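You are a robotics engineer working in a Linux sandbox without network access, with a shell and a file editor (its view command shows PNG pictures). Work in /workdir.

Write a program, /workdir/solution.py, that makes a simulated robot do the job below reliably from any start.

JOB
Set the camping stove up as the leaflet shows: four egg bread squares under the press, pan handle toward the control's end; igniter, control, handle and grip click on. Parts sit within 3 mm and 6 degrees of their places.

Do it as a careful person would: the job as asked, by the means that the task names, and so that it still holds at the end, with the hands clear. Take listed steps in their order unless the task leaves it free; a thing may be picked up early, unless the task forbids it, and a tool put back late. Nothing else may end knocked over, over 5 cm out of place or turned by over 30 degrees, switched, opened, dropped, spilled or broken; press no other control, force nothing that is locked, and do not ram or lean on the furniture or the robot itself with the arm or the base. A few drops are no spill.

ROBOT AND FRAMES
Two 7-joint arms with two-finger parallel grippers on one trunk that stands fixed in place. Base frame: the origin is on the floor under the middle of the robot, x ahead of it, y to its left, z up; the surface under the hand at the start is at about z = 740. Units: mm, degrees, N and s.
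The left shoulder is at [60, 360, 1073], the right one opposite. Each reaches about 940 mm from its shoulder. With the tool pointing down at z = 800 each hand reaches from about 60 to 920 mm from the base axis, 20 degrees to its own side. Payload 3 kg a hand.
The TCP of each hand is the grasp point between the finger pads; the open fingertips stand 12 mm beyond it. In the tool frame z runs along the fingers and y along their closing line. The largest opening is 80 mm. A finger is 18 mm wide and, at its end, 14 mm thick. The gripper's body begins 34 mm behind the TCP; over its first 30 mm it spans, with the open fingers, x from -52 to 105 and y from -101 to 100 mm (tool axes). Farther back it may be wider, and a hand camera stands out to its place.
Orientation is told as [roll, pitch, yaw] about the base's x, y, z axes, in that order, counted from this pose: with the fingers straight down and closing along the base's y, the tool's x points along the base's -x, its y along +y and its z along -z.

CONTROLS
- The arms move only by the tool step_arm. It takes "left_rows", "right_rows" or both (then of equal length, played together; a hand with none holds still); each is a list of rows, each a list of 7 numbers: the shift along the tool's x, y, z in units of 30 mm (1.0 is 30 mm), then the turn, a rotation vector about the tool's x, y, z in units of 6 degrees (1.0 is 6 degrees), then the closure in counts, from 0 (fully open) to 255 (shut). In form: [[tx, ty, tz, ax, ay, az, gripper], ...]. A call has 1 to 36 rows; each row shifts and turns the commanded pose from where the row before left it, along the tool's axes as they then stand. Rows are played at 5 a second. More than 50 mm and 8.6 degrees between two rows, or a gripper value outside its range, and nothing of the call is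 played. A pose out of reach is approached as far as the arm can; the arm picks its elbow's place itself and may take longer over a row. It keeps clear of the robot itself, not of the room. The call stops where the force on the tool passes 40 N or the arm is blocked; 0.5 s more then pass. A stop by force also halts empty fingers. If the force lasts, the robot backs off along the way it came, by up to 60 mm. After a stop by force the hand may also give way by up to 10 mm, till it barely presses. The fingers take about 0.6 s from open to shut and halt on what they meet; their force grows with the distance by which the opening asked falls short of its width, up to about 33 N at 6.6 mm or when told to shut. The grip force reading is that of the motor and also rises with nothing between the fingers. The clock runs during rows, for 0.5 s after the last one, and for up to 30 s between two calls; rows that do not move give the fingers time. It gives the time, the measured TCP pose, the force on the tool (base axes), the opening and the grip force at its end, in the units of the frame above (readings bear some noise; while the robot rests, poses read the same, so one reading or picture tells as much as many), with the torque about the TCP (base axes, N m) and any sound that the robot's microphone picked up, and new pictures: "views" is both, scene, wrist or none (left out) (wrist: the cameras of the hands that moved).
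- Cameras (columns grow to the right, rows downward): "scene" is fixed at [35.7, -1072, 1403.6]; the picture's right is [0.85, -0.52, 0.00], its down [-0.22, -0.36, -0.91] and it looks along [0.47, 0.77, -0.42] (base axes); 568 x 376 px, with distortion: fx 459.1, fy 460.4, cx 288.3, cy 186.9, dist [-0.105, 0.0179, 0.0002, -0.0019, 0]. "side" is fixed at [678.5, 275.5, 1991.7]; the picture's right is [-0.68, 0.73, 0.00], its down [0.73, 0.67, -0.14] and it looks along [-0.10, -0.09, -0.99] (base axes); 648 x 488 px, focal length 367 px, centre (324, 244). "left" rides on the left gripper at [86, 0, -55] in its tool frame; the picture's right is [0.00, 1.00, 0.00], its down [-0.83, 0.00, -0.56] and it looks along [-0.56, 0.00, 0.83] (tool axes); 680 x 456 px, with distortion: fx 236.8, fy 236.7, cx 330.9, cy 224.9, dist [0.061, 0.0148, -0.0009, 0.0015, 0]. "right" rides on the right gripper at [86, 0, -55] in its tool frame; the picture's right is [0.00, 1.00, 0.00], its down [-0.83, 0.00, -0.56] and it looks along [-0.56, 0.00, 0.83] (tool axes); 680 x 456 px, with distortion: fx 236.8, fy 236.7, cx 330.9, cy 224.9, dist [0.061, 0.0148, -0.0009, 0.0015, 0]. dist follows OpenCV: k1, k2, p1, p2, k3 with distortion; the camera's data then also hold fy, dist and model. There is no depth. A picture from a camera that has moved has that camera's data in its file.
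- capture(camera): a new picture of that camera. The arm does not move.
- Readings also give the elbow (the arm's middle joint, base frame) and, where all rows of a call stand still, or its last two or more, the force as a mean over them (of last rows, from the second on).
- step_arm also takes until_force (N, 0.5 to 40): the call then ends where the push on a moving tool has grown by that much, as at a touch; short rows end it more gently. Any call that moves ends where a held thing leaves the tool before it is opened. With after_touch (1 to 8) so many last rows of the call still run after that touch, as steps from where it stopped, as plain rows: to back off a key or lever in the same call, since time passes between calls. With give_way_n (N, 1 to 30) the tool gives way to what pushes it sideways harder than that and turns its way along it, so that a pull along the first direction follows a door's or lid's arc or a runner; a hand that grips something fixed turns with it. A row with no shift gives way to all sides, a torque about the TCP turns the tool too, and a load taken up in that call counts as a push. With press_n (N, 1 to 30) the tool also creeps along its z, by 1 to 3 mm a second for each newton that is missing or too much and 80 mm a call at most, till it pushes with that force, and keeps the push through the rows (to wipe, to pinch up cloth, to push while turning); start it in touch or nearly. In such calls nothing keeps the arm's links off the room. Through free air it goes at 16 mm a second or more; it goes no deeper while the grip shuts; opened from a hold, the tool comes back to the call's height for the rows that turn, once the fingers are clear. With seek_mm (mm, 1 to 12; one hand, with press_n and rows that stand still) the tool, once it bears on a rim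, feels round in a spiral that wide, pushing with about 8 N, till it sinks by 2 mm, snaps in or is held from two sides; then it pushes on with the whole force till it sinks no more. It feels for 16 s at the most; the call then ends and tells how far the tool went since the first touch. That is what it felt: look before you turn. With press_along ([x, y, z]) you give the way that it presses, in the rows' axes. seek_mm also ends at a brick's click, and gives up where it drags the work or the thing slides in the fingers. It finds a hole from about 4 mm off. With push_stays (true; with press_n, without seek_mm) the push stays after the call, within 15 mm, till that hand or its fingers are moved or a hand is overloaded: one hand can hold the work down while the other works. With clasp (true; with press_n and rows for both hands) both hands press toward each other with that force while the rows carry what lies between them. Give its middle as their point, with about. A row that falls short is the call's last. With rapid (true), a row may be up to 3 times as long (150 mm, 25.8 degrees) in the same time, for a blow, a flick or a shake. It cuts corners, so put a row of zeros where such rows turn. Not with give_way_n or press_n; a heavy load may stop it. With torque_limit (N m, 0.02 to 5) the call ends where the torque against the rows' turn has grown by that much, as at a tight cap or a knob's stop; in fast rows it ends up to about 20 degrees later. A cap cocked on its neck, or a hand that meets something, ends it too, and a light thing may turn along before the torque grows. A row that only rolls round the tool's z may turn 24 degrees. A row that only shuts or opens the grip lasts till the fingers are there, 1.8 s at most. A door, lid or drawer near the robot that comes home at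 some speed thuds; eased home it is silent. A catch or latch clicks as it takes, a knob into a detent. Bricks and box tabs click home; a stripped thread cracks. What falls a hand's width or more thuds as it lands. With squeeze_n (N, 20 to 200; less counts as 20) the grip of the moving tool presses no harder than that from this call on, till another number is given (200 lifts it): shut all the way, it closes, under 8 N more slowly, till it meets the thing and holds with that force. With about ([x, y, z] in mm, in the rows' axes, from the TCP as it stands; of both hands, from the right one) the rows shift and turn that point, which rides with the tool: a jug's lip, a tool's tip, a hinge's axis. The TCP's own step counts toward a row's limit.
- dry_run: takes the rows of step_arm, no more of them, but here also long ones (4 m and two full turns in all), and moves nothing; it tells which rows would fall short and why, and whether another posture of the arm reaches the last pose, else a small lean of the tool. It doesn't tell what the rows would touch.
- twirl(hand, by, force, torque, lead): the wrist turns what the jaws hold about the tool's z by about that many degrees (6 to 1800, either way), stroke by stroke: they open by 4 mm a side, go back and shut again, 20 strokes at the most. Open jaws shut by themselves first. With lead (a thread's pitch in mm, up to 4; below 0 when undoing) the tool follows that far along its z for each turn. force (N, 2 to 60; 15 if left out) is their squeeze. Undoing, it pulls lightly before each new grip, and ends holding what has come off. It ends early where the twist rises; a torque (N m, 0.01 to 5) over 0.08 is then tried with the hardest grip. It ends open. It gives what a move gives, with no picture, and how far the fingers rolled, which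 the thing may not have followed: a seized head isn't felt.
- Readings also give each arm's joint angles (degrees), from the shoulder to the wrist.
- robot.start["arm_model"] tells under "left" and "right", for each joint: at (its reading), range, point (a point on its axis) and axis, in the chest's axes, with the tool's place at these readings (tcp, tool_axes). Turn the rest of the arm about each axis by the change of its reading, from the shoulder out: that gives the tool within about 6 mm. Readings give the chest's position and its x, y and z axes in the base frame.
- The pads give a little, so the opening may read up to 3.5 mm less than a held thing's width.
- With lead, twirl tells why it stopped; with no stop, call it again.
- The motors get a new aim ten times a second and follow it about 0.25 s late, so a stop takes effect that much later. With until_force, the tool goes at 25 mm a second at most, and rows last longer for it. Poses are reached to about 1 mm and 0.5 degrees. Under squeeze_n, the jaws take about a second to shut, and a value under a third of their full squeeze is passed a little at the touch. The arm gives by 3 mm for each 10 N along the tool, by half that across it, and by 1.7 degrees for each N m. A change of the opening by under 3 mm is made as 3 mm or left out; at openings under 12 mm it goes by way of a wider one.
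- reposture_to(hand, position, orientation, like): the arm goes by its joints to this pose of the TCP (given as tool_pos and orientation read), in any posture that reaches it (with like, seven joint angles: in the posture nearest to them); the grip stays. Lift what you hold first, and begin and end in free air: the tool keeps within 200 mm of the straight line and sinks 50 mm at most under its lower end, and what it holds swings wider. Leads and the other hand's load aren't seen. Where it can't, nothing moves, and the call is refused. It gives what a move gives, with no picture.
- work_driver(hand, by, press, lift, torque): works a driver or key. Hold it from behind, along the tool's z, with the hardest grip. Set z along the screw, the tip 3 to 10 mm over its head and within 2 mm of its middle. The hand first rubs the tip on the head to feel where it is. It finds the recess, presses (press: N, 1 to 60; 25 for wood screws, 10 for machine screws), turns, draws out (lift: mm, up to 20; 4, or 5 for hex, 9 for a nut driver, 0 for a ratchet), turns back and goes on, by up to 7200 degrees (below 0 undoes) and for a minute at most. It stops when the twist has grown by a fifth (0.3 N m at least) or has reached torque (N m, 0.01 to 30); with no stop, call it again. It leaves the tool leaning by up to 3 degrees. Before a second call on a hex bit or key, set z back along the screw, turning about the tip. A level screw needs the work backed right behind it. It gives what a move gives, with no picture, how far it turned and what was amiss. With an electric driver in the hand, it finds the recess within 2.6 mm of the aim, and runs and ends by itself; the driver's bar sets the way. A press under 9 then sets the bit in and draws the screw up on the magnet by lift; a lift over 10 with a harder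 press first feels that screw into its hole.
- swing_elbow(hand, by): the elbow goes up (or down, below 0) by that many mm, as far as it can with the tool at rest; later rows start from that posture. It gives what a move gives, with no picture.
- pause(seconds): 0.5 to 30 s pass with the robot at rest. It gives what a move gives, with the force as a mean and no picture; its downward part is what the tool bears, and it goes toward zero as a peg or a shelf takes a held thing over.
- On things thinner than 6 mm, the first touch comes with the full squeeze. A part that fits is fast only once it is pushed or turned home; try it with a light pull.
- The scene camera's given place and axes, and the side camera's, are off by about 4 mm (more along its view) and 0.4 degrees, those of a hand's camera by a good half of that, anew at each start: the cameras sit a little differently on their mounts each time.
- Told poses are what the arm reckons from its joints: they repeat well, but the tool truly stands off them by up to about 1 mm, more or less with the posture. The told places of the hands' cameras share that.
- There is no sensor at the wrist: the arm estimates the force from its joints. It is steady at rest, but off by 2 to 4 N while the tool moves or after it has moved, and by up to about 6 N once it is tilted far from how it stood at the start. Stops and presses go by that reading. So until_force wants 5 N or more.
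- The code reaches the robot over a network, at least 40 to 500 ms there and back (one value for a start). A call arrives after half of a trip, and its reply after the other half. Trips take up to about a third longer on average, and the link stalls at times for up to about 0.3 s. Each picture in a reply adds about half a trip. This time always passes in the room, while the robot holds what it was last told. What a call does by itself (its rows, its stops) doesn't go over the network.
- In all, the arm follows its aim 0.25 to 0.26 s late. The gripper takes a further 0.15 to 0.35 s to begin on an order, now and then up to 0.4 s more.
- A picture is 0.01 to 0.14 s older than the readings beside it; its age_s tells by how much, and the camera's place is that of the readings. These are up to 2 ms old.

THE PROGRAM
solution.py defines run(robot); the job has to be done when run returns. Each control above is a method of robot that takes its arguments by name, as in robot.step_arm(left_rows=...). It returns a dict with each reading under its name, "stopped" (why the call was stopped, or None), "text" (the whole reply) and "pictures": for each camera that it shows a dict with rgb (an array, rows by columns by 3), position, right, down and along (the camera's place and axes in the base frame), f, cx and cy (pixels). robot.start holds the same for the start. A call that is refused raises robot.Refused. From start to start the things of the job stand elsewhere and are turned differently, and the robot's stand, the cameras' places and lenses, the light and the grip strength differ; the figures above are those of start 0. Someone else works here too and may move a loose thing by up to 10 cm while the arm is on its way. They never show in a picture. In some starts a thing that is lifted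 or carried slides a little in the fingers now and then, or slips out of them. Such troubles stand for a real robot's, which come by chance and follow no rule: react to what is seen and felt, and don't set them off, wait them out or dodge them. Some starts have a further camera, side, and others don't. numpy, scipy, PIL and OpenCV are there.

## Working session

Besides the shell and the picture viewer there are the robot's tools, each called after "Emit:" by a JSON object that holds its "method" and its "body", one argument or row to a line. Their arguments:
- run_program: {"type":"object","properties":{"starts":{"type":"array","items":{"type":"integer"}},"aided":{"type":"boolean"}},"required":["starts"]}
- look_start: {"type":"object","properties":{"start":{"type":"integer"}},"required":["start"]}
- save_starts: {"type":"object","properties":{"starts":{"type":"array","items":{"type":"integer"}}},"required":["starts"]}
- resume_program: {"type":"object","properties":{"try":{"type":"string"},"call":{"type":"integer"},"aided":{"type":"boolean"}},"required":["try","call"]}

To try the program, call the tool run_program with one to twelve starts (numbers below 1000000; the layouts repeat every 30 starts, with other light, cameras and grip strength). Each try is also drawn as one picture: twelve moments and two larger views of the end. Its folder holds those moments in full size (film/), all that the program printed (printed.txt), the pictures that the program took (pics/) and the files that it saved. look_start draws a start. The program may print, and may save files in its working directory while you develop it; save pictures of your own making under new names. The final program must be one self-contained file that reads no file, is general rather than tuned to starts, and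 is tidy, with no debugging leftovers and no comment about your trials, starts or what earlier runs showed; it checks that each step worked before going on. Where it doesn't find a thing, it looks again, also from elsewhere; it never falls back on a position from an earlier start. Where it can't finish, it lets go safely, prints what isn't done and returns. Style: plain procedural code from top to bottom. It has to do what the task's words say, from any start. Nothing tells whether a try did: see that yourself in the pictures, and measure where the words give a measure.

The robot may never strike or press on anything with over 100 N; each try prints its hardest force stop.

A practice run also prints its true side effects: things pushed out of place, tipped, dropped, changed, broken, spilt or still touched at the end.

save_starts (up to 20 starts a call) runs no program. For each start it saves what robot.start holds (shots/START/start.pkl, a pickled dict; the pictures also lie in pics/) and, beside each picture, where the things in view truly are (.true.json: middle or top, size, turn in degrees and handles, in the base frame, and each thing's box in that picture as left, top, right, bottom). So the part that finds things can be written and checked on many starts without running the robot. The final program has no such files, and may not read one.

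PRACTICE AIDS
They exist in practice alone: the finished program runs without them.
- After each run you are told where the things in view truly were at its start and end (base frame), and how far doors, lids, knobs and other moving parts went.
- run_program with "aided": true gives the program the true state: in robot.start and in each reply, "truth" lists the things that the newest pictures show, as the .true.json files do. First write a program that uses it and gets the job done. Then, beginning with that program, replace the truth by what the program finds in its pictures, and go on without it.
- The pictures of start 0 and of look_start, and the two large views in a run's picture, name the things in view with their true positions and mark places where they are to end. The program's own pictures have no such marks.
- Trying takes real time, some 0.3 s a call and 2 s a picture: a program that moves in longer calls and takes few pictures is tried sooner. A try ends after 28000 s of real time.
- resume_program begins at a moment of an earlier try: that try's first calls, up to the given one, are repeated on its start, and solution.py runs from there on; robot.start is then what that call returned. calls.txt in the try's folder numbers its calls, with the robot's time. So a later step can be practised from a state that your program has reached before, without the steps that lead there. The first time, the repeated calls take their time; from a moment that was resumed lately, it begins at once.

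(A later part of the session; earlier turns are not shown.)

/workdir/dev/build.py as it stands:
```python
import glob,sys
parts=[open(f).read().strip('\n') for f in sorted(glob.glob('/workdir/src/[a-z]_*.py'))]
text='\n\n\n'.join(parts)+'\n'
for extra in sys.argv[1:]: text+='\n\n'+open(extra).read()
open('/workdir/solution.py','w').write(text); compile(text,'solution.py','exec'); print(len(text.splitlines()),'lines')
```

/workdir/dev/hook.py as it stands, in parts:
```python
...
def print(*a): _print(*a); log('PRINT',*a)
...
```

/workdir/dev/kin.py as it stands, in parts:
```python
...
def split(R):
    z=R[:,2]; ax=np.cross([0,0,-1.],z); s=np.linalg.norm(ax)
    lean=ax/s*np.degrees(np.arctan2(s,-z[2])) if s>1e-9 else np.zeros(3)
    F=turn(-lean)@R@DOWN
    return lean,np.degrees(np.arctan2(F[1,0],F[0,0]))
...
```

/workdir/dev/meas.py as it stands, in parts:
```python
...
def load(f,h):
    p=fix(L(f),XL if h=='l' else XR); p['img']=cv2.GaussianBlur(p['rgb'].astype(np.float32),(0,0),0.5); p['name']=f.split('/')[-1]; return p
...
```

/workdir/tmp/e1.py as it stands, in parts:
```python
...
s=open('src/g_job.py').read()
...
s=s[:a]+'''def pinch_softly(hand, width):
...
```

```bash
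cd /workdir && cat src/h_main.py
```

```text
# ---------------------------------------------------------------- fitting a part

# Past these parts little shows of what carries them: the changes that count not at all, and in full.
DOUBT = dict(pan=(1, 2.5), bread=(2.3, 5), press=(1, 2.5))


def sight_carrier(name, view):
    """Measures anew the thing on which a part is centred."""
    carrier, load = SEATS[name][0], W['load']
    known, others = W['things'][carrier], besides(carrier) + ([(name, view['tool'] @ load['held'])] if load else [])
    for slack in (2.5, 10):
        T = measure(carrier, known, [view], slack, others)
        if T is not None:
            change = np.linalg.norm((T - known) * [40, 40, 0, 1])
            trust = ramp(change, *DOUBT[kind(name)]) if kind(name) in DOUBT else 1
            return update(carrier, known + trust * (T - known))
    raise RuntimeError(f'the {carrier} is no longer where it was')


def hold_pan_down(hand, at_tool):
    """The other hand leans on the pan, which the push on its tab would tip."""
    spot, room = brace(hand, at_tool, obstacles(W['things']))
    if room < 7:
        raise RuntimeError('the other hand has no room to hold the pan')
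    set_gap(partner(hand), 0)
    travel(partner(hand), moved(spot, HOVER))
    if lower(partner(hand), moved(spot, 3 * UP), 6) > 3:
        raise RuntimeError('the other hand did not reach the floor of the pan')
    move(partner(hand), moved(spot, -1.5 * UP), pace=1.2, until_force=6)
    rest(partner(hand), 6, press_n=20, press_along=downward(partner(hand)), push_stays=True)


def push_home(name, hand, at_tool):
    """Lowers a part into its socket, feeling for it if need be, and presses until it clicks if it should."""
    W['clicked'] = False
    if lower(hand, moved(at_tool, -2 * UP), 6, 5.3) > 5.3:
        rest(hand, 3, press_n=12, press_along=downward(hand, 0), seek_mm=5)
    if tool(hand)[2, 3] - at_tool[2, 3] > (6.5 if name in CLICKS else 3.3) and not W['clicked']:
        raise RuntimeError('it did not go into its place')
    for force in (10, 15, 20, 25, 30) if name in CLICKS else ():
        if not W['clicked']:
            rest(hand, 6, press_n=force, press_along=downward(hand))
    if name in CLICKS and not W['clicked']:
        raise RuntimeError('it did not click')


def misfit(name):
    """A part's shift from its seat, in the seat's axes, and its turn."""
    miss = inverse(seat(name)) @ W['things'][name]
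    period = 360 if name == 'control' else PERIOD[kind(name)]
    return miss[:2, 3], wrap(heading(miss[:3, 0]), period) if period else 0.0


def rise_over(T, hand):
    """Takes the camera straight above T, from where the errors of a part's edges cancel."""
    leans = [(yaw, pitch) for yaw in (-90, 90, 0, 180) for pitch in (20, 12, 28)]
    poses = np.array([T @ pose(230 * UP - attitude(*lean) @ LENS, attitude(*lean)) for lean in leans])
    cost = (np.linalg.norm(poses - tool(hand), axis=(1, 2)) + 1000 * (posture(hand, poses)[0] < 5)
            + [400 * (yaw % 180 == 0) + 25 * abs(pitch - 20) for yaw, pitch in leans])
    travel(hand, poses[np.argmin(cost)])


def inspect(name, hand):
    """Measures a part that has been let go of, and what it is centred on."""
    if name in ('pan', 'press'):
        rise_over(W['things'][name], hand)
    view = look(hand)
    sight_carrier(name, view)
    seen = measure(name, W['things'][name], [view])
    if seen is None:
        raise RuntimeError('it is not where it was put')
    update(name, seen)


def reseat(name, aim):
    """Lifts a part by a hair, sets it down at aim and returns the hand that did it."""
    T = W['things'][name]
    turned = variants(name, aim if PERIOD[name] else pose(aim[:3, 3], T[:3, :3]))
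    change = turned[np.argmin(np.linalg.norm(turned - T, axis=(1, 2)))] @ inverse(T)
    held_by = 'grip' if name == 'press' and 'grip' in W['fitted'] else name
    step = plan(held_by, W['things'], change @ W['things'][held_by])
    if step is None or not step['final']:
        raise RuntimeError('no hand can get at it')
    hand, start = step['hand'], step['source'] @ step['take']
    get_ready(hand, step['gap'] + OPEN_BY)
    travel(hand, moved(start, HOVER))
    end = change @ step['source'] @ inverse(close_on(held_by, step, step['source']))
    move(hand, moved(start, 6 * UP), moved(end, 6 * UP), pace=2)
    move(hand, moved(end, -1.5 * UP), pace=2, until_force=6)
    set_gap(hand, opening(hand) + 1.6 * LOOSE_BY)
    update(name, change @ T)
    rise(hand)
    return hand


def nudge(name, hand, outward):
    """Pushes a bread out to its place with one pad, while the other finger hangs outside the pan."""
    place = seat(name)
    along = place[:3, :3] @ outward
    near_face = (carry(inverse(place) @ W['things'][name], hull(name)) @ outward).min()
    end = place[:3, 3] + (39.4 - SHAPES['bread'][0]['a']) * along + 19 * UP
    poses = np.array([pose(end, attitude(heading(along) + yaw, pitch)) for yaw in (-90, 90) for pitch in (0, 10, -10)])
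    joints, links, body, _ = rooms(hand, poses, obstacles(W['things']), finger_points(80, 80)).T
    cost = np.linalg.norm(poses[:, :3, :3] - tool(hand)[:3, :3], axis=(1, 2)) + 30 * poses[:, 2, 2]
    cost[(joints < 2) | (links < 0) | (body < 5)] = np.inf
    if not np.isfinite(cost).any():
        raise RuntimeError('the hand has no room to push it into place')
    end = poses[np.argmin(cost)]
    start = moved(end, (near_face + SHAPES['bread'][0]['a'] - 2.5) * along)
    set_gap(hand, 80)
    travel(hand, moved(start, HOVER))
    if lower(hand, start, 5) > 2:
        raise RuntimeError('the fingers met something on their way down')
    move(hand, end, pace=1.5)
    move(hand, moved(end, -3 * along), moved(end, HOVER - 3 * along), pace=10)
    W['things'][name] = moved(W['things'][name], ((place - W['things'][name])[:3, 3] @ along) * along)
    inspect(name, hand)


def draw_back(name, hand):
    """Slides a bread that lies too far out back to its place, with the shut fingers on its top."""
    T, R = W['things'][name], attitude(state_of(hand, tool(hand))[5])
    start = pose(T[:3, 3] + height(name) * UP - fingertip(R, 0), R)
    drag(name, dict(hand=hand, gap=0, start=start, shift=(seat(name) - T)[:3, 3] * [1, 1, 0]))


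def square_bread(name, hand):
    outward = np.sign(SEATS[name][1][:2])
    for attempt in range(6):
        shift, angle = misfit(name)
        axis = np.argmin(shift * outward)
        if np.abs(shift).max() < 8 and ((shift * outward)[axis] < -1 - 0.2 * attempt or abs(angle) > 3):
            nudge(name, hand, np.eye(3)[axis] * outward[axis])
        elif np.linalg.norm(shift) > 1.8 + 0.15 * attempt:
            draw_back(name, hand)
        else:
            return


def sits_within(name, slack, twist):
    shift, angle = misfit(name)
    return np.linalg.norm(shift) < slack and abs(angle) < twist


def square_up(name, slack, twist):
    """Sets a part down anew while it sits off its place, each time allowing for the last miss."""
    allowance = np.zeros(3)
    for attempt in range(3):
        if sits_within(name, slack + 0.2 * attempt, twist * (1 + 0.2 * attempt)):
            return
        inspect(name, reseat(name, seat(name) @ flat(*allowance[:2], 0, allowance[2])))
        allowance -= 0.5 * np.hstack(misfit(name))


def settle(name, hand):
    """Measures a part that rests loose near its place and sets it right. If it then sits well, it counts as fitted."""
    inspect(name, hand)
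    if kind(name) == 'bread':
        square_bread(name, hand)
    elif sits_within(name, 6, 10):
        square_up(name, *dict(press=(1.6, 2), pan=(1.9, 2)).get(name, (2, 3.5)))
    if sits_within(name, 2.6, 5):
        W['fitted'].append(name)


def install(name, step):
    """Puts the load in its place, lets go and checks how it sits."""
    hand, part = step['hand'], kind(name)
    offset = inverse(seat(name)) @ step['target']
    if part == 'bread':
        # A finger doesn't fit between a bread in its place and the wall, so it is set down short of it.
        closing = np.abs((offset @ step['hold'])[:3, 1]).round()
        offset = moved(offset, -(0.8 + 3.7 * closing) * np.sign(SEATS[name][1]) * [1, 1, 0])
    sight_carrier(name, carry_to(seat(name) @ offset))
    at_tool = set_level(seat(name) @ offset)
    if part == 'handle':
        hold_pan_down(hand, at_tool)
        view = look(hand)
        check_load(view)
        sight_carrier(name, view)
        at_tool = set_level(seat(name) @ offset)
    if part in SOCKETS:
        push_home(name, hand, at_tool)
    elif lower(hand, moved(at_tool, -(0.3 if part == 'bread' else 3) * UP), 5, 5) > 7:
        raise RuntimeError('it met something on its way down')
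    release(seat(name) @ offset, WIDTH[part] + 4.5 if part == 'bread' else None)
    if part in CLICKS:
        W['fitted'].append(name)
    if part == 'handle':
        rise(partner(hand))
        park(partner(hand))
    if part not in CLICKS:
        settle(name, hand)


# ---------------------------------------------------------------- the job

# The steps that may shift what lies under them: that thing, and the shift and turn that it may have.
RECHECKS = {'handle': ('pan', 1.3, 0.7), 'bread 4': ('pan', 2.2, 1.2), 'grip': ('press', 1.7, 3)}


def in_pan(name):
    return kind(name) == 'bread' and W['things'][name][2, 3] > TABLE + 80


def turn_to(name):
    """Takes the nearer hand's camera over a thing and returns that hand."""
    hand = min(SIDE, key=lambda either: apart(tool(either), W['things'][name]))
    park(partner(hand))
    rise_over(W['things'][name], hand)
    return hand


def pick_bread(name):
    """Gives the name of the next bread to the loose one that is easiest to fetch."""
    things = W['things']
    loose = [other for other in things if kind(other) == 'bread' and other not in W['fitted']]
    costs = [(plan(other, things, seat(name)) or dict(cost=999))['cost'] - 1000 * in_pan(other) for other in loose]
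    if loose:
        best = loose[np.argmin(costs)]
        T = things.pop(best)
        if name in things:
            things[best] = things[name]
        things[name] = T


def advance(name):
    """Makes the next move with a part and tells whether it is in its place."""
    if name in W['fitted']:
        return True
    if kind(name) == 'bread':
        pick_bread(name)
    if name not in W['things'] or 'stove' not in W['fitted']:
        raise RuntimeError('it is nowhere to be seen')
    if (in_pan(name) and sits_within(name, 8, 15)) or not shift_part(name):
        if not in_pan(name):
            raise RuntimeError('no hand can get at it')
        settle(name, turn_to(name))
    return name in W['fitted']


def shift_part(name, avoid=None):
    """Makes the best move with a part: to its place, to a layover or just nearer. False if there is none."""
    step = plan(name, W['things'], seat(name), avoid)
    if step is None:
        step = plan_drag(name, W['things'])
        if step is not None:
            drag(name, step)
        return step is not None
    W['trying'] = [(step['hand'], step[place] @ step[grip]) for place, grip in (('source', 'take'), ('target', 'hold'))
                   if step[place] is not None]
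    if take(name, step):
        if step['final']:
            install(name, step)
        elif step['target'] is None:
            set_down(hand_over(grips(kind(name))))
        else:
            set_down(step['target'])
    return True


def make_way(_):
    """Moves a part into the open that the growing stove would shut in; tells whether none is left."""
    later = dict(W['things'])
    finished = {name: seat(name) for name in SEATS}
    for name in SEATS:
        if name in later and name not in W['fitted'] and kind(name) in ('handle', 'bread', 'press', 'grip'):
            step = plan(name, later, seat(name))
            if (step is None or not step['final']) and shift_part(name, obstacles(finished)):
                return False
        later[name] = finished[name]
    return True


def recheck(name):
    """Measures the thing onto which a part went, and sets it right if it has shifted."""
    carrier, slack, twist = RECHECKS[name]
    inspect(carrier, turn_to(carrier))
    square_up(carrier, slack, twist)
    return True


def let_go():
    """Lifts both hands clear, and sets what one still holds back down where it was taken."""
    load = W['load']
    for hand in SIDE:
        if tool(hand)[2, 3] < 960:
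            if not load or load['hand'] != hand:
                set_gap(hand, opening(hand) + 1.6 * LOOSE_BY)
            rise(hand, min(960 - tool(hand)[2, 3], 50) * UP)
    if load and W['load']:
        hand = load['hand']
        park(partner(hand))
        travel(hand, moved(load['way_out'], HOVER), carry(load['held'], hull(load['name'], 8)))
        lower(hand, load['way_out'], 5, 6)
        release(load['way_out'] @ load['held'])


def persist(action, name, moves):
    """Repeats an action until it is done. After any trouble the hands let go and the table is mapped anew."""
    W['failed'] = []
    for _ in range(moves):
        W['trying'] = []
        try:
            if W['unsure']:
                let_go()
                survey()
                W['unsure'] = False
            if action(name):
                return True
        except (RuntimeError, LookupError, ValueError) as trouble:
            print(f'{name}: {trouble}')
            W['failed'] += W['trying']
            W['unsure'] = True
    return False


def withdraw(_):
    for hand in SIDE:
        park(hand)
    return True


def run(robot):
    begin(robot)
    for name in SEATS:
        if name in ('bowl', 'stand'):
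            persist(make_way, 'making way', 12)
        if not persist(advance, name, 18):
            break
        if name in RECHECKS:
            persist(recheck, name, 2)
    persist(withdraw, 'withdrawing', 3)
    left = [name for name in SEATS if name not in W['fitted'] or not sits_within(name, 3, 6)]
    print('Not done: ' + ', '.join(left) if left else 'The stove is set up.')
```

```bash
cd /workdir && cat src/d_arm.py && cat tmp/probe1.py && cat dev/hook.py
```

```text
# ---------------------------------------------------------------- reach and clearance

UPPER_ARM, FOREARM, ELBOW_KINK, WRIST_OFFSET, TOOL_LENGTH = 326.6, 392.8, np.radians(12.1), 88.0, 206.9
LEVELS = vec(0, 2.5, 5, 7.5, 12.5, 20, 32.5, 50, 65, 80)

# Balls that hold the hand (tool x, y, z, radius), and the radii of those along the arm.
HAND_BALLS = np.array([(0, y, -64, 40) for y in (-72, -36, 0, 36, 72)]
                      + [(-34, 0, -62, 26), (92, 0, -60, 26), (55, 0, -82, 24), (0, -18, -10, 26), (0, 18, -10, 26)]
                      + [(0, 0, -135, 50), (0, 0, -175, 50), (60, 0, -140, 32)], float)
ARM_RADII = vec(50, 65, 65, 65, 65, 65, 80)


def dot(a, b):
    return (a * b).sum(-1, keepdims=True)


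def spread(T, points):
    """The points under each of the poses T."""
    return points @ T[:, :3, :3].transpose(0, 2, 1) + T[:, None, :3, 3]


def posture(hand, T):
    """For tool poses, elbow up: the margin to the arm's limits, the last joint's angle and balls along the arm."""
    shoulder, z = W['shoulder'][hand], T[:, :3, 2]
    hub = T[:, :3, 3] - TOOL_LENGTH * z
    axis = unit(unit((hub - shoulder) * [1, 1, 0]) - 0.6 * UP)
    for _ in range(10):
        outward = unit(axis - dot(axis, z) * z)
        wrist = hub - WRIST_OFFSET * outward
        span = np.linalg.norm(wrist - shoulder, axis=1, keepdims=True)
        level = unit((wrist - shoulder) * [1, 1, 0])
        bend = np.arccos(np.clip((FOREARM ** 2 + span ** 2 - UPPER_ARM ** 2) / (2 * FOREARM * span), -1, 1))
        slope = np.arcsin((wrist - shoulder)[:, 2:] / span) - bend
        axis = unit(axis + np.cos(slope - ELBOW_KINK) * level + np.sin(slope - ELBOW_KINK) * UP)
    forearm = FOREARM * (np.cos(slope) * level + np.sin(slope) * UP)
    hinge = unit(np.cross(axis, z))
    twist, flex = (np.degrees(np.arccos(np.clip(c, -1, 1))) for c in (dot(hinge, np.cross(UP, level)), dot(axis, z)))
    roll = SIDE[hand] * np.degrees(np.arctan2(-dot(outward, T[:, :3, 1]), -dot(outward, T[:, :3, 0])))
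    roll = wrap(roll + 45) - 45
    margin = np.hstack([UPPER_ARM + FOREARM - 2 - span, span - 230, 110 - twist, flex - 16, 160 - flex,
                        158 - abs(roll + 45)]).min(1)
    links = [hub - 20 * z, wrist - 60 * hinge, wrist + 60 * hinge] + [wrist - f * forearm for f in (0.2, 0.45, 0.7, 1)]
    return margin, roll[:, 0], np.stack(links, 1)


def arm_balls(hand, T):
    centres = np.concatenate([spread(T, HAND_BALLS[:, :3]), posture(hand, T)[2]], 1)
    return centres, np.r_[HAND_BALLS[:, 3], ARM_RADII]


def arms_apart(hand, T, other):
    """How far the arm at each of the poses T stays from the other arm, whose tool is at other."""
    (mine, radii), (others, _) = arm_balls(hand, T), arm_balls(partner(hand), other[None])
    return (np.linalg.norm(mine[:, :, None] - others[0], axis=-1) - radii[:, None] - radii).min((1, 2))


def box_skin(box, step):
    axes = [np.linspace(lo, hi, int(np.ceil((hi - lo) / step)) + 1) for lo, hi in box]
    points = np.array(list(itertools.product(*axes)))
    return points[((points == points.min(0)) | (points == points.max(0))).any(1) & (points[:, 2] > points[:, 2].min())]


def body_points():
    shell = box_skin(((-20, 20), (-102, 102), (-106, -34)), 10)
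    shell[:, 0] *= 1 + 0.6 * ramp(shell[:, 2], -34, -75)
    shell = shell[(shell[:, 2] > -62) | (np.abs(shell[:, 1]) > 95) | (shell[:, 2] < -95)]
    wrist = [loop(disc(45, 0, 0), z, 0, 18)[0] for z in (-110, -135, -160, -185)]
    return np.vstack([shell, *wrist, box_skin(((-52, -28), (-13, 13), (-84, -43)), 10),
                      box_skin(((75, 109), (-12, 12), (-80, -48)), 10),
                      box_skin(((28, 75), (-8, 8), (-90, -72)), 18), box_skin(((45, 90), (-25, 25), (-170, -118)), 26)])


def finger_points(narrow, wide):
    """Points on the space that the fingers sweep between two openings."""
    one = np.vstack([box_skin((x, (narrow / 2 + y[0], wide / 2 + y[1]), z), 6 if z[1] > 0 else 11)
                     for x, y, z in FINGER_BOXES])
    return np.vstack([one, one * [1, -1, 1]])


BODY = body_points()


def obstacles(things, skip=()):
    """The height map of the room and the things, widened by each of LEVELS."""
    top = W['room']
    for name, T in things.items():
        if name not in skip:
            top = np.maximum(top, relief(name, T))
    maps = [top]
    for k in range(1, len(LEVELS)):
        maps.append(cv2.dilate(top, brush(LEVELS[k])) if LEVELS[k] < 25
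                    else cv2.dilate(maps[-1], brush(LEVELS[k] - LEVELS[k - 1])))
    return np.dstack(maps)


def clearance(heights, points, depth=7, upward=1):
    """How far points stay from the obstacles; upward scales what a gap above a surface counts."""
    above = upward * (points[..., 2:].astype(np.float32) - heights[(*cell_of(points), slice(depth))])
    return np.maximum(above, np.float32([-1e9, *LEVELS[:depth - 1]])).min(-1)


def rooms(hand, T, heights, fingers, strain=0):
    """For each tool pose: the margins of the joints, the arm's links, the hand's body and the fingers."""
    result = np.full((len(T), 4), -1.0)
    result[:, 0], _, links = posture(hand, T)
    result[:, 1] = (clearance(heights, links, len(LEVELS)) - ARM_RADII).min(1)
    for part in np.array_split(np.flatnonzero((result[:, :2] >= -strain).all(1)), len(T) // 200 + 1):
        result[part, 2] = clearance(heights, spread(T[part], BODY)).min(1)
        result[part, 3] = clearance(heights, spread(T[part], fingers), 6, 3).min(1)
    return result


# ---------------------------------------------------------------- moving

def partner(hand):
    return 'left' if hand == 'right' else 'right'


def tool(hand):
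    angles = W['last'][hand + '_orientation']
    return pose(W['last'][hand + '_tool_pos'], Rotation.from_euler('xyz', angles, degrees=True).as_matrix() @ DOWN)


def opening(hand):
    return W['last'][hand + '_finger_gap']


def state_of(hand, T):
    """A tool pose as position, lean and yaw, with the yaw wound the way that the last joint allows."""
    axis = np.cross(-UP, T[:3, 2])
    lean = unit(axis) * np.degrees(np.arctan2(np.linalg.norm(axis), -T[2, 2]))
    yaw = heading((turn(-lean) @ T[:3, :3] @ DOWN)[:, 0])
    near = SIDE[hand] * posture(hand, T[None])[1][0] + heading(T[:3, 3] - W['shoulder'][hand])
    return np.r_[T[:3, 3], lean[:2], near + wrap(yaw - near)]


def poses_of(states):
    T = np.tile(np.eye(4), (len(states), 1, 1))
    T[:, :3, :3] = turn(np.c_[states[:, 3:5], 0 * states[:, 5]]) @ turn(states[:, 5:] * UP) @ DOWN
    T[:, :3, 3] = states[:, :3]
    return T


def between(states, pace):
    """Evenly spaced states through the given ones, one for each row."""
    steps = [states[0][None]]
    for a, b in zip(states, states[1:]):
        n = int(np.ceil(max(np.linalg.norm((b - a)[:3]) / pace, np.linalg.norm((b - a)[3:]) / 7.5)))
        steps.append(np.linspace(a, b, n + 1)[1:])
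    return np.vstack(steps)


def command(control, **arguments):
    try:
        W['last'] = W['last'] | dict(heard=None) | getattr(W['robot'], control)(**arguments)
    except W['robot'].Refused as refusal:
        raise RuntimeError(f'{control} was refused: {refusal}')


def send(hand, rows, **options):
    """Plays rows and returns why the arm stopped, if it did."""
    for k in range(0, len(rows), 36):
        batch = [[*map(float, row), W['closure'][hand]] for row in rows[k:k + 36]]
        command('step_arm', **{hand + '_rows': batch}, **options)
        W['clicked'] |= 'snap' in str(W['last'].get('heard'))
        if W['last']['stopped']:
            return W['last']['stopped']
    return None


def follow(hand, states, pace=28, **options):
    states = between([state_of(hand, tool(hand)), *states], pace)
    T = poses_of(states)
    steps = inverse(T[:-1]) @ T[1:]
    if not len(steps):
        return None
    turns = Rotation.from_matrix(steps[:, :3, :3]).as_rotvec(degrees=True)
    stop = send(hand, np.vstack([np.c_[steps[:, :3, 3] / 30, turns / 6], np.zeros(6)]), **options)
    if stop and 'left the tool' in stop:
        # A soft or sliding part sets this stop off too, so the camera has the last word.
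        if W['load']:
            rest(hand, 4)
            check_load(look(W['load']['hand']))
        reached = np.argmin(np.linalg.norm(states - state_of(hand, tool(hand)), axis=1))
        return follow(hand, states[min(reached + 1, len(states) - 1):], 1.1 * pace, **options)
    if stop and 'until_force' not in options:
        raise RuntimeError(f'the {hand} arm was stopped: {stop}')
    return stop


def move(hand, *stops, pace=28, **options):
    """Moves the tool in straight lines through the given poses."""
    return follow(hand, [state_of(hand, T) for T in stops], pace, **options)


def rest(hand, rows=1, **options):
    return send(hand, np.zeros((rows, 6)), **options)


def set_gap(hand, gap):
    W['closure'][hand] = int(round(255 * (1 - min(gap, 80) / 80)))
    rest(hand)


def lift_elbow(hand):
    """Turning the tool swings the elbow aside, out of the space that was found free for it."""
    links = posture(hand, tool(hand)[None])[2][0]
    if np.linalg.norm(W['last'][hand + '_elbow'] - links[-1]) > 35:
        command('swing_elbow', hand=hand, by=100)
    like = list(W['last'][hand + '_joint angles'])
    if abs(like[2]) > 14 and tool(hand)[2, 3] > 950:
        like[0], like[2] = float(-SIDE[hand] * heading(links[3] - W['shoulder'][hand])), 0.0
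        with contextlib.suppress(RuntimeError):
            command('reposture_to', hand=hand, position=list(W['last'][hand + '_tool_pos']),
                    orientation=list(W['last'][hand + '_orientation']), like=like)


def routes(hand, start, end):
    """Ways from one state to another, the plainest first: up, across and down."""
    middle = (start + end) / 2
    home = vec(560, 140 * SIDE[hand], 0, 0, 0, 0)
    low, high = sorted((start[2], end[2]))
    levels = min(high, max(low, 1010)) + vec(0, 30, 70, -30, -60, 120, -90, 180, -120, -150)
    for z in [*levels[levels >= low], low]:
        a, b = (np.r_[s[:2], z, s[3:]] for s in (start, end))
        yield [a, b]
        for pull in (0, 0.5, 1):
            spot = np.r_[middle[:2] + pull * (home - middle)[:2], z, 0, 0]
            yield [a, np.r_[spot, middle[5]], b]
            yield [a, np.r_[spot, start[5]], np.r_[spot, end[5]], b]
        for share in (0.2, 0.4):
            yield from ([a, b + share * (a - b)], [a + share * (b - a), b])


def room_along(hand, states, heights, load):
    """The least room along a way. What is tight at one of its ends is put up with near that end."""
    T = poses_of(states)
    room = np.c_[rooms(hand, T, heights, finger_points(opening(hand), opening(hand)), 30),
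                 arms_apart(hand, T, tool(partner(hand))), clearance(heights, spread(T, load)).min(1)]
    near = np.linalg.norm(states[:, None, :2] - states[[0, -1], :2], axis=-1) < 60
    room[(near[..., None] & (room[:, None] >= room[[0, -1]] - [2, 0, 1, 1, 1, 1])).any(1)] = 99
    return room[:, 2:].min() if room[:, 0].min() > -2 and room[:, 1].min() >= 0 else 0


def travel(hand, target, load=np.zeros((1, 3))):
    """Takes the tool to target along a way that is free for the arm, the hand and the points load."""
    start, end = state_of(hand, tool(hand)), state_of(hand, target)
    heights = obstacles(W['things'])
    best, best_room = None, 0
    for way in routes(hand, start, end):
        room = room_along(hand, between([start, *way, end], 15), heights, load)
        if room > best_room:
            best, best_room = way, room
        if best_room >= 20:
            break
    if best_room < 5:
        raise RuntimeError(f'there is no free way for the {hand} hand')
    states = between([start, *best, end], 27)[1:]
    for part in np.array_split(states, len(states) // 11 + 1):
        follow(hand, part)
        lift_elbow(hand)


def parking(hand):
    return pose((400, 370 * SIDE[hand], 1150), attitude())


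def park(hand):
    if np.linalg.norm(tool(hand) - parking(hand)) > 20:
        travel(hand, parking(hand))


def get_ready(hand, gap):
    park(partner(hand))
    set_gap(hand, gap)


def look(hand):
    command('capture', camera=hand)
    return make_view(W['last']['pictures'][hand], hand, tool(hand), opening(hand))
import numpy as np
def run(robot):
    h='right'; s=robot.start; print(s[h+'_tool_pos'],s[h+'_orientation'],s[h+'_finger_gap'])
    st=dict(c=0)
    def go(gap=None,dz=0,n=1):
        if gap is not None: st['c']=int(round(255*(1-gap/80)))
        return robot.step_arm(right_rows=[[0,0,dz/30/n,0,0,0,st['c']]]*n)
    def bread():
        tr=robot.capture(camera=h)['truth']; tr=tr['things'] if isinstance(tr,dict) else tr
        b=[t for t in tr if 'bread square' in t['name']]; p=s[h+'_tool_pos']
        t=min(b,key=lambda t:np.hypot(t['centre'][0]-p[0],t['centre'][1]-p[1])); return t
    print(bread())
    for w in (48.3,48.3,47.7,47.1,46.5):
        a=go(w+4.3); b=go(w); c=go(n=2); d=go(dz=-12,n=2); z=bread()['centre'][2]; go(dz=12,n=3)
        print(w,[(r[h+'_finger_gap'],r[h+'_grasp_force']) for r in (a,b,c,d)],'z',z); go(62)
# ---- dev logging
import sys,pickle,time,traceback
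np.set_printoptions(suppress=True,precision=1,linewidth=200)
_LOG=open('log.txt','w',buffering=1); _N=[0]
_NAMES={'camping stove':'stove','drip bowl':'bowl','burner base':'base','flame ring':'ring','flame cover':'cover','pot stand':'stand','griddle pan':'pan','egg bread square':'bread','bread press':'press','igniter':'igniter','gas control':'control','griddle handle':'handle','press grip':'grip'}
_print=print
def print(*a): _print(*a); log('PRINT',*a)
def log(*a): _print(f"{W.get('last',{}).get('t',0):6.1f}",*a,file=_LOG)
def _true(name,T=None):
    tr=W['last'].get('truth') or []
    if isinstance(tr,dict): tr=tr['things']
    c=[t for t in tr if _NAMES.get(t['name'])==kind(name)]
    if not c: return ''
    if T is None: return str([(t['centre'],t['yaw'],t['tilt'],t['foot_top_z']) for t in c])
    m=carry(T,vec(*{'stove':(0,7,0),'pan':(16.5,0,0),'handle':(51.5,0,0),'igniter':(0,0,12)}.get(name,(0,0,0))))
    t=min(c,key=lambda t:np.linalg.norm(m[:2]-t['centre'][:2])); per=360 if name=='control' else PERIOD[kind(name)]
    return f"| err {m[:2]-t['centre'][:2]} z {T[2,3]-t['foot_top_z'][0]:.1f} yaw {wrap(heading(T[:3,0])-t['yaw'],per) if per else 0:.1f} truetilt {t['tilt']}"
def _p(T): return f"{T[:3,3]} y{heading(T[:3,0]):.1f} t{tilt(T):.1f}"
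def _wrap(name,after):
    f=globals()[name]
    def g(*a,**k):
        r=f(*a,**k); after(r,*a,**k); return r
    globals()[name]=g
_send=send
def send(hand,rows,**o):
    try: return _send(hand,rows,**o)
    finally:
        r=W['last']
        if o or r['stopped'] or r.get('heard') or len(rows)==1: log('   ',hand[0],len(rows),{k:v for k,v in o.items() if k!='press_along'} or '',r[hand+'_tool_pos'],'F',r[hand+'_force'],'gap',r[hand+'_finger_gap'],r[hand+'_grasp_force'],f"el{np.linalg.norm(r[hand+'_elbow']-posture(hand,tool(hand)[None])[2][0,-1]):.0f}",r.get('heard') or '',str(r['stopped'] or '')[:110])
def _look(v,hand):
    _N[0]+=1; v['n']=_N[0]; pickle.dump(dict({k:v[k] for k in('f','fy','cx','cy','dist','at','tool','hand')},jpg=cv2.imencode('.jpg',v['rgb'],[1,95])[1],gap=opening(hand),things=dict(W['things']),load=W['load'],truth=W['last'].get('truth')),open(f'v{_N[0]:03d}.pkl','wb'))
_wrap('look',_look)
def _fit(r,name,T,views,span,*a,**k):
    if not _SURV[0]: log('  fit',name,'v',[v.get('n') for v in views],f's={r[1]:.2f}','d',r[0][:3,3]-T[:3,3],Rotation.from_matrix(r[0][:3,:3]@T[:3,:3].T).as_rotvec(degrees=True),_true(name,r[0]))
_wrap('fit',_fit)
_wrap('inspect',lambda r,name,hand: log('MISFIT',name,*np.round(np.hstack(misfit(name)),1)))
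_cl=check_load
def check_load(view):
    ld=W['load']; before=ld['held'].copy(); log('  load',ld['name'],'prior',_true(ld['name'],view['tool']@before),'gap',opening(ld['hand'])); return _cl(view)
def _plan(r,name,things,*a,**k):
    if things is W['things']: log('PLAN',name,r and (r['hand'],'final' if r['final'] else 'layover',f"c{r['cost']:.1f}",'take',state_of(r['hand'],r['source']@r['take']),'put',r['target'] is not None and state_of(r['hand'],r['target']@r['hold'])))
_wrap('plan',_plan)
_wrap('plan_drag',lambda r,name,things: log('DRAG',name,r and (r['hand'],state_of(r['hand'],r['start']),r['shift'])))
_le=lift_elbow
def lift_elbow(hand):
    el=lambda: round(np.linalg.norm(W['last'][hand+'_elbow']-posture(hand,tool(hand)[None])[2][0,-1])); a=el(); y=W['last'][hand+'_elbow'][1]; j=W['last'][hand+'_joint angles'][2]; p=tool(hand); _le(hand)
    if a>35 or j!=W['last'][hand+'_joint angles'][2]: log('REPOSTURE',hand,a,el(),'j3',j,W['last'][hand+'_joint angles'][2],'moved',round(np.linalg.norm((tool(hand)-p)[:3,3]),1),'y',y,tool(hand)[:3,3].round(),W['last']['stopped'] or '')
_wrap('oriented',lambda r,n,T,vs: n=='igniter' and tilt(T)>45 and log('   pin','same' if r is T else 'FLIPPED',[(round(float(pin_contrast(v,r)),2),round(float(pin_contrast(v,r@pose(24*UP,turn([180,0,0])))),2)) for v in best_views(vs,T)]))
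_S=[0]
def _survey(r):
    _S[0]+=1
    log('SURVEY missing',[n for n in SEATS if n not in W['things']],'; '.join(f'{n} {T[:2,3].round()}' for n,T in W['things'].items() if n not in W['fitted'][1:]))
    pickle.dump({k:W[k] for k in('room','walls','things','fitted','lens','shoulder')},open(f'w{_N[0]:03d}.pkl','wb'))
_wrap('survey',_survey)
_sv=survey
def survey():
    if _S[0]>=MAX_SURVEYS: raise SystemError('too many surveys')
    _SURV[0]=1
    try: _sv()
    finally: _SURV[0]=0
_SURV=[0]
MAX_SURVEYS=4
if 'run' in globals():
    _run=run
    def run(robot):
        t0=time.time()
        try: _run(robot)
        except SystemError: print('gave up (dev limit)')
        except Exception: log(traceback.format_exc()); raise
        finally: log('END real',round(time.time()-t0),'cpu',round(time.process_time()))
def _judge():
    if not W['last'].get('truth'): return
    seen={}
    for cam in('scene','side'):
        try: tr=W['robot'].capture(camera=cam)['truth']
        except Exception: continue
        for t in (tr['things'] if isinstance(tr,dict) else tr):
            if t['name'] in _NAMES: seen[t['name'],tuple(t['centre'])]=t
    P=[]
    for t in seen.values():
        n=_NAMES[t['name']]; P.append((n,flat(*(vec(*t['centre'])-spin(t['yaw'])@{'stove':(0,7,0),'pan':(16.5,0,0),'handle':(51.5,0,0)}.get(n,(0,0,0))),t['yaw']),t['tilt']))
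    S=next(T for n,T,_ in P if n=='stove'); Z=dict(bowl=805,base=813,ring=825,cover=833,stand=824,pan=864,bread=861,press=887,igniter=814,control=809,handle=878,grip=905); out=[]
    for n,T,ti in P:
        if n=='stove': continue
        m=inverse(S)@T; xy=m[:2,3]-dict(igniter=(-30,-40),control=(88,-55),handle=(70,0)).get(n,(-30,0))
        if n=='bread': xy=abs(xy)-37.6
        per=360 if n=='control' else PERIOD[n]; a=wrap(heading(m[:3,0]),per) if per else 0
        out.append(f"{n} {np.hypot(*xy):.1f}"+(f"/{a:.0f}" if per else '')+(f" dz{T[2,3]-Z[n]:.0f}" if abs(T[2,3]-Z[n])>1 else '')+(f" tilt{ti}" if ti>1 else ''))
    print('TRUE MISFIT',', '.join(out))
if 'run' in globals():
    _run2=run
    def run(robot):
        _run2(robot); _judge()
MAX_SURVEYS=9
```

```bash
cd /workdir && ls runs/047_start24 | head; cat runs/047_start24/printed.txt; sed -n 575,600p runs/047_start24/calls.txt | cut -c1-400; cat tmp/bg.py; ls runs | tail -20
```

```text
calls.txt
film
film.png
pics
printed.txt
solution.py
handle: it is no longer in the hand
handle: it is no longer in the hand
handle: it is no longer in the hand
bread 1: it is not where it was put
bread 1: it is no longer in the hand
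bread 2: it is no longer in the hand
bread 2: it is no longer in the hand
bread 2: it is no longer in the hand
bread 2: it is no longer in the hand
bread 3: it is no longer in the hand
bread 3: it is no longer in the hand
bread 3: it is no longer in the hand
bread 3: it is no longer in the hand
grip: it is no longer in the hand
grip: it is nowhere to be seen
The stove is set up.
575 1075.1 s step_arm
576 1075.2 s capture
577 1077.8 s step_arm
578 1078.0 s capture
579 1084.3 s step_arm
580 1086.8 s step_arm
581 1089.1 s step_arm
582 1091.3 s step_arm
583 1091.5 s capture
584 1093.1 s step_arm
585 1095.4 s step_arm
586 1096.7 s step_arm
587 1098.0 s step_arm
588 1099.3 s step_arm
589 1101.2 s step_arm
590 1102.2 s step_arm
591 1103.3 s step_arm
592 1104.4 s step_arm
593 1106.0 s step_arm
594 1106.2 s capture
595 1107.6 s step_arm
596 1109.3 s step_arm
597 1112.2 s step_arm
598 1115.1 s step_arm
599 1117.9 s step_arm
600 1118.9 s swing_elbow
import re,glob,numpy as np
for f in sorted(glob.glob('runs/039*/log.txt')+glob.glob('runs/04[0-3]*/log.txt')):
    L=open(f).read().split('\n'); out=[]; full=[]
    for i,l in enumerate(L):
        m=re.search(r'gap (\S+) (\S+) el',l)
        if m and 12<float(m.group(1))<35 and float(m.group(2))>15: full.append(float(m.group(2)))
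        if re.search(r'load bread \d prior',l) and re.search(r' [lr] 1 ',L[i-1]):
            j=i-1; seq=[]
            while re.search(r' [lr] 1 ',L[j]): seq.append(re.search(r'gap (\S+) (\S+) el',L[j]).groups()); j-=1
            lost='no longer in' in L[i+3]
            out.append(f"{l.split('gap')[-1].strip()}/{seq[0][1]}"+(f"x{len(seq)}" if len(seq)>2 else '')+('LOST' if lost else ''))
    print(f[5:-8],f'full{np.median(full):.0f}',' '.join(out))
042_start19
042_start35
042_start38
043_start32
043_start36
043_start39
043_start42
044_start20
044_start21
044_start22
044_start23
045_start20
046_start20
047_start24
047_start25
047_start26
047_start27
047_start28
047_start29
048_start24
```

```bash
cd /workdir && cat runs/048_start24/printed.txt | cut -c1-600; python3 tmp/bg.py; grep -n "WIDTH\b" src/*.py | head -20; grep -n "bread" src/a_shapes.py src/e_plan.py src/c_find.py src/f_survey.py src/b_look.py
```

```text
[773.8, -91.8, 759.4] [0.1, -0.1, -15.0] 65.1
{'name': 'egg bread square', 'centre': [774.0, -91.0, 749.0], 'size': [49.0, 49.0, 18.0], 'yaw': -104.0, 'tilt': 0, 'foot_top_z': [740.0, 758.0]}
48.3 [(52.9, 0.0), (48.3, 0.7), (48.3, 0.6), (48.3, 0.9)] z 761.0
48.3 [(52.4, 0.1), (48.6, 0.6), (48.6, 1.3), (48.6, 0.8)] z 761.0
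47.7 [(52.4, 0.1), (47.8, 0.4), (47.8, 0.8), (47.8, 0.7)] z 761.0
47.1 [(51.6, 0.1), (47.0, 1.4), (47.2, 1.7), (47.2, 1.9)] z 760.0
46.5 [(51.3, 0.0), (46.7, 2.3), (46.7, 2.2), (47.5, 4.3)] z 760.0
039_start14 full36 48.0/0.0 46.5/2.7x3
039_start15 full39 48.6/0.5 48.3/0.0x4 48.6/0.0 48.3/0.6 48.3/1.2 46.9/3.3x3
039_start17 full33 60.2/1.0 48.6/0.9 48.0/0.4 48.6/1.8 48.3/1.1
039_start5 full41 48.5/0.5 46.5/2.5x3 48.0/0.2 48.0/0.3
040_start12 full34 46.8/1.9x3 46.8/3.2x3 47.9/1.9LOST 48.3/0.0 48.3/0.7
040_start16 full38 48.8/3.1x6 48.4/1.6 47.1/2.3x3 48.6/0.6x4 48.6/2.3 48.8/0.0
040_start6 full35 48.3/0.8 48.3/1.2 48.6/0.9x4 48.3/1.4
041_start18 full33 49.0/1.2
041_start19 full42 47.8/1.5x4LOST 48.6/1.5 46.7/3.0x3 46.7/2.0x3 48.1/0.6
041_start31 full29 46.9/2.1x3 46.5/1.2x3 48.6/0.0x4 46.9/3.3x3
041_start33 full35 48.3/0.9 48.6/0.9 48.3/0.0x4 46.9/3.3x5 48.6/1.1 48.6/1.9
041_start38 full38 48.0/0.7 48.0/0.2 46.8/3.2x3 48.0/0.3
041_start40 full43 48.7/0.0 48.4/0.1 48.7/0.3 48.7/2.2 48.2/0.0 48.2/0.9
042_start18 full33 48.4/1.2 48.3/1.4x9 48.4/0.6 48.1/0.5 48.1/0.6
042_start19 full42 48.6/0.7 47.0/2.7x3 47.0/3.3x3 48.6/0.0x4 47.0/0.2x3
042_start35 full32 49.0/3.5 47.9/0.4 48.2/0.9
042_start38 full38 48.0/0.7 48.4/1.1 48.4/0.1x4 48.4/1.6 48.4/1.4
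043_start32 full42 48.5/1.7 48.5/0.1 48.8/1.0x4 48.3/1.6
043_start36 full35 46.9/3.1x3 46.5/3.2x3 49.0/2.1 48.3/1.4 46.9/3.7x3
043_start39 full40 46.3/1.4x3 46.3/2.4x3 48.2/0.6 48.8/0.0
043_start42 full29 48.6/0.3 49.0/0.9x4 48.7/0.8x6 46.6/0.8x3
src/e_plan.py:4:WIDTH = dict(igniter=13, control=33, bowl=3, base=53, ring=55, cover=55, stand=5, pan=3, handle=22, bread=48.3,
src/e_plan.py:32:    gap = WIDTH[name]
src/h_main.py:186:    release(seat(name) @ offset, WIDTH[part] + 4.5 if part == 'bread' else None)
src/a_shapes.py:119:    'bread': [block(24.1, 24.1, 6, 0, 17.4, tone='yellow')],
src/a_shapes.py:131:PERIOD = dict(stove=360, pan=360, bowl=0, press=90, stand=90, bread=90, grip=0, ring=0, cover=0,
src/e_plan.py:3:# The jaws' opening on each part. The soft bread is held by this opening, the rest by force.
src/e_plan.py:4:WIDTH = dict(igniter=13, control=33, bowl=3, base=53, ring=55, cover=55, stand=5, pan=3, handle=22, bread=48.3,
src/e_plan.py:43:    if name == 'bread':
src/e_plan.py:56:        fits = price < 5 and abs(pitch) <= (20 if name in CLICKS + ('bread',) else 38)
src/e_plan.py:157:    below = dict(cover='ring', bread='pan').get(part)
src/e_plan.py:228:    if kind(name) == 'bread':
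src/f_survey.py:14:         **{f'bread {k + 1}': ('pan', cell) for k, cell in enumerate(CELLS)},
src/f_survey.py:26:    if kind(name) in ('bread', 'press'):
src/f_survey.py:94:    """Whether the view shows a bread's colours at T; the ribs and walls of the pan can pass for its edges."""
src/f_survey.py:96:    points = carry(T, np.vstack([loop(SHAPES['bread'][0], z, 4, 4)[0] for z in (height('bread'), 8)]))
src/f_survey.py:110:    if kind(name) == 'bread' and not golden(T, views[0]):
```

```bash
cd /workdir && python3 - <<'E'
import glob,json,collections
for d in sorted(glob.glob('shots/*'),key=lambda s:int(s.split('/')[1])):
    S=set()
    for f in glob.glob(d+'/pics/*.true.json'):
        t=json.load(open(f)); t=t['things'] if isinstance(t,dict) else t
        S|={tuple(x['size']) for x in t if 'bread square' in x['name']}
    print(d.split('/')[1],S,end='; ')
E
cat > tmp/probe2.py <<'E'
import numpy as np
from scipy.spatial.transform import Rotation
def run(robot):
    h='right'; s=robot.start; st=dict(c=47,r=s)
    DOWN=np.diag([-1,1,-1.])
    def go(gap=None,d=(0,0,0),n=1,yaw=0,extra=0):
        if gap is not None: st['c']=int(round(255*(1-gap/80)))
        R=Rotation.from_euler('xyz',st['r'][h+'_orientation'],degrees=True).as_matrix()@DOWN
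        v=np.array(d,float)@R/30/n
        st['r']=robot.step_arm(right_rows=[[*map(float,v),0,0,float(-yaw/6/n),st['c']]]*n+[[0,0,0,0,0,0,st['c']]]*extra); return st['r']
    def bread():
        tr=robot.capture(camera=h)['truth']; tr=tr['things'] if isinstance(tr,dict) else tr
        b=[t for t in tr if 'bread square' in t['name']]; p=st['r'][h+'_tool_pos']
        return min(b,key=lambda t:np.hypot(t['centre'][0]-p[0],t['centre'][1]-p[1]))
    f=lambda r:f"{r[h+'_finger_gap']}/{r[h+'_grasp_force']}"+('!' if r['stopped'] else '')
    for k in range(48):
        w=(48.3,47.8,47.3,46.8)[k%4]
        a=go(w+4.3); b=go(w); c=go(n=2); d=go(d=(0,0,50),n=4,extra=1)
        if d['stopped']: d2=go(d=(0,0,809.4-d[h+'_tool_pos'][2]),n=4,extra=1)
        t=bread(); p=np.array(st['r'][h+'_tool_pos']); held=t['centre'][2]>770
        e=go(d=(0,0,759.4-p[2]),n=5,extra=1) if held else go(n=1)
        print(w,f(a),f(b),f(c),f(d),f(e),'HELD' if held else 'LOST',t['centre'],t['tilt'],t['yaw'],t['size'],flush=True)
        go(64)
        if not held:
            if t['tilt']>5: return
            dy=(t['yaw']-st['r'][h+'_orientation'][2]+45)%90-45
            go(d=(t['centre'][0]-p[0],t['centre'][1]-p[1],0),n=2,yaw=dy,extra=1)
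            go(d=(0,0,759.4-st['r'][h+'_tool_pos'][2]),n=5,extra=1)
E
cp tmp/probe2.py solution.py
```

```text
0 {(49.0, 49.0, 18.0)}; 1 {(49.0, 49.0, 18.0)}; 2 {(49.0, 49.0, 18.0)}; 3 {(49.0, 49.0, 18.0)}; 4 {(49.0, 49.0, 18.0)}; 5 {(49.0, 49.0, 18.0)}; 6 {(49.0, 49.0, 18.0)}; 7 {(49.0, 49.0, 18.0)}; 8 {(49.0, 49.0, 18.0)}; 9 {(49.0, 49.0, 18.0)}; 10 {(49.0, 49.0, 18.0)}; 11 {(49.0, 49.0, 18.0)}; 12 {(49.0, 49.0, 18.0)}; 13 {(49.0, 49.0, 18.0)}; 14 {(49.0, 49.0, 18.0)}; 15 {(49.0, 49.0, 18.0)}; 16 {(49.0, 49.0, 18.0)}; 17 {(49.0, 49.0, 18.0)}; 18 {(49.0, 49.0, 18.0)}; 19 {(49.0, 49.0, 18.0)}; 
```

Emit:
{"method": "resume_program", "body": {
  "try": "047_start24",
  "call": 585,
  "aided": true
}}

```text
start 24: the program ran to its end; ended at 1516 s after 344 calls; force stops 0; side effects: none; picture: runs/049_start24/film.png
truly, at the start (base frame, mm): camping stove middle [536.0, 57.0, 778.0], turned 84.0 degrees; drip bowl middle [638.0, 543.0, 747.0], turned -2.0 degrees; burner base middle [578.0, -182.0, 751.0], turned -61.0 degrees; flame ring middle [701.0, -184.0, 745.0], turned 82.0 degrees; flame cover middle [416.0, -228.0, 747.0], turned 121.0 degrees; pot stand middle [872.0, 506.0, 763.0], turned 105.0 degrees; griddle pan middle [580.0, 326.0, 756.0], turned 21.0 degrees; egg bread square middle [747.0, 184.0, 749.0], turned -99.0 degrees; egg bread square middle [716.0, 17.0, 749.0], turned -72.0 degrees; egg bread square middle [794.0, 17.0, 749.0], turned -87.0 degrees; egg bread square middle [774.0, -91.0, 749.0], turned -104.0 degrees; bread press middle [827.0, 301.0, 757.0], turned -95.0 degrees; igniter middle [511.0, -174.0, 747.0], turned -149.0 degrees; gas control middle [706.0, 92.0, 750.0], turned 82.0 degrees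; griddle handle middle [639.0, -107.0, 748.0], turned 2.0 degrees; press grip middle [728.0, -282.0, 753.0], turned -11.0 degrees
truly, at the end (base frame, mm): camping stove middle [536.0, 57.0, 778.0], turned 84.0 degrees; drip bowl middle [541.0, 26.0, 805.0], turned -23.0 degrees; burner base middle [539.0, 26.0, 813.0], turned 24.0 degrees; flame ring middle [540.0, 27.0, 825.0], turned 107.0 degrees; pot stand middle [541.0, 25.0, 824.0], turned 174.0 degrees; griddle pan middle [543.0, 42.0, 864.0], turned 84.0 degrees; egg bread square middle [752.0, 188.0, 749.0], turned -91.0 degrees; egg bread square middle [716.0, 17.0, 749.0], turned -72.0 degrees; egg bread square middle [794.0, 17.0, 749.0], turned -87.0 degrees; egg bread square middle [772.0, -92.0, 749.0], turned -105.0 degrees; bread press middle [827.0, 301.0, 757.0], turned -95.0 degrees; igniter middle [580.0, 22.0, 814.0], turned 87.0 degrees; gas control middle [606.0, 138.0, 809.0], turned 84.0 degrees; griddle handle middle [557.0, 177.0, 878.0], turned 84.0 degrees; press grip middle [728.0, -282.0, 753.0], turned -11.0 degrees; camping stove leaflet middle [951.0, -3.0, 873.0], turned -90.0 degrees
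0 48.6/0.1 48.6/0.0 48.6/0.1 LOST [772.0, -92.0, 749.0] 0 -105.0 [49.0, 49.0, 18.0]
47.8 51.6/0.1 47.8/0.1 41.6/14.4 48.1/0.2 48.1/0.0 LOST [772.0, -92.0, 749.0] 0 -105.0 [49.0, 49.0, 18.0]
47.3 51.0/0.1 47.5/2.1 47.5/2.0 47.5/2.5 47.5/2.3 HELD [772.0, -92.0, 799.0] 0 -105.0 [49.0, 49.0, 18.0]
46.8 51.6/0.1 47.0/1.9 47.0/2.1 47.0/2.8 47.0/1.6 HELD [772.0, -92.0, 798.0] 0 -105.0 [49.0, 49.0, 18.0]
48.3 52.9/0.1 48.3/1.9 48.3/2.1 48.3/2.2 48.3/1.8 HELD [772.0, -92.0, 799.0] 0 -105.0 [49.0, 49.0, 18.0]
47.8 52.4/0.0 48.1/2.2 48.1/1.7 48.1/1.7 48.1/2.3 HELD [772.0, -92.0, 799.0] 0 -105.0 [49.0, 49.0, 18.0]
47.3 51.0/0.1 47.5/1.8 47.5/1.8 47.5/1.9 47.5/1.8 HELD [771.0, -92.0, 799.0] 0 -105.0 [49.0, 49.0, 18.0]
46.8 51.6/0.0 45.6/2.3 45.6/2.0 45.6/1.6 45.9/2.4 HELD [772.0, -92.0, 798.0] 0 -105.0 [49.0, 49.0, 18.0]
48.3 52.7/0.1 48.6/0.1 48.6/0.0 48.6/0.1 48.6/0.0 LOST [772.0, -92.0, 749.0] 0 -105.0 [49.0, 49.0, 18.0]
47.8 51.6/0.0 45.9/2.8 48.9/0.1 48.9/0.1 48.9/0.2 LOST [772.0, -92.0, 749.0] 0 -105.0 [49.0, 49.0, 18.0]
47.3 51.8/0.0 47.5/2.1 47.5/2.0 47.5/1.9 47.5/1.7 HELD [772.0, -92.0, 799.0] 0 -105.0 [49.0, 49.0, 18.0]
46.8 51.3/0.0 47.0/3.1 47.0/2.2 47.0/2.3 47.0/2.5 HELD [772.0, -92.0, 798.0] 0 -105.0 [49.0, 49.0, 18.0]
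48.3 52.9/0.1 48.6/1.6 48.6/1.7 48.6/2.2 48.6/1.9 HELD [772.0, -92.0, 799.0] 0 -105.0 [49.0, 49.0, 18.0]
47.8 52.4/0.1 48.1/2.4 48.1/1.7 48.1/2.8 48.1/2.4 HELD [772.0, -92.0, 799.0] 0 -105.0 [49.0, 49.0, 18.0]
47.3 51.0/0.0 47.5/1.6 47.8/2.6 47.8/2.9 47.8/2.2 HELD [772.0, -92.0, 798.0] 0 -105.0 [49.0, 49.0, 18.0]
46.8 50.8/0.0 45.6/2.3 45.6/2.5 45.6/2.8 45.9/2.6 HELD [772.0, -92.0, 799.0] 0 -105.0 [49.0, 49.0, 18.0]
48.3 52.9/0.1 48.3/2.3 48.3/2.2 48.3/2.5 48.3/2.1 HELD [771.0, -92.0, 799.0] 0 -105.0 [49.0, 49.0, 18.0]
47.8 52.4/0.0 47.8/1.8 47.8/2.3 47.8/1.3 47.8/1.6 HELD [771.0, -92.0, 794.0] 0 -105.0 [49.0, 49.0, 18.0]
47.3 51.8/0.1 47.5/2.4 47.5/2.4 47.5/2.6 47.5/1.8 HELD [771.0, -92.0, 799.0] 0 -105.0 [49.0, 49.0, 18.0]
46.8 51.6/0.1 47.0/1.8 47.0/2.2 47.0/2.4 47.0/2.0 HELD [772.0, -92.0, 799.0] 0 -105.0 [49.0, 49.0, 18.0]
48.3 53.2/0.0 48.6/1.4 48.6/1.9 48.6/1.1 48.6/1.8 HELD [772.0, -92.0, 799.0] 0 -105.0 [49.0, 49.0, 18.0]
47.8 52.4/0.2 48.1/2.4 48.1/2.5 48.1/2.3 48.1/1.8 HELD [772.0, -92.0, 799.0] 0 -105.0 [49.0, 49.0, 18.0]
47.3 51.0/0.2 47.8/2.2 47.8/2.7 47.8/2.9 47.8/2.2 HELD [772.0, -92.0, 799.0] 0 -105.0 [49.0, 49.0, 18.0]
46.8 50.8/0.1 45.4/2.0 45.4/2.3 45.4/2.0 45.4/2.4 HELD [772.0, -92.0, 799.0] 0 -105.0 [49.0, 49.0, 18.0]
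```

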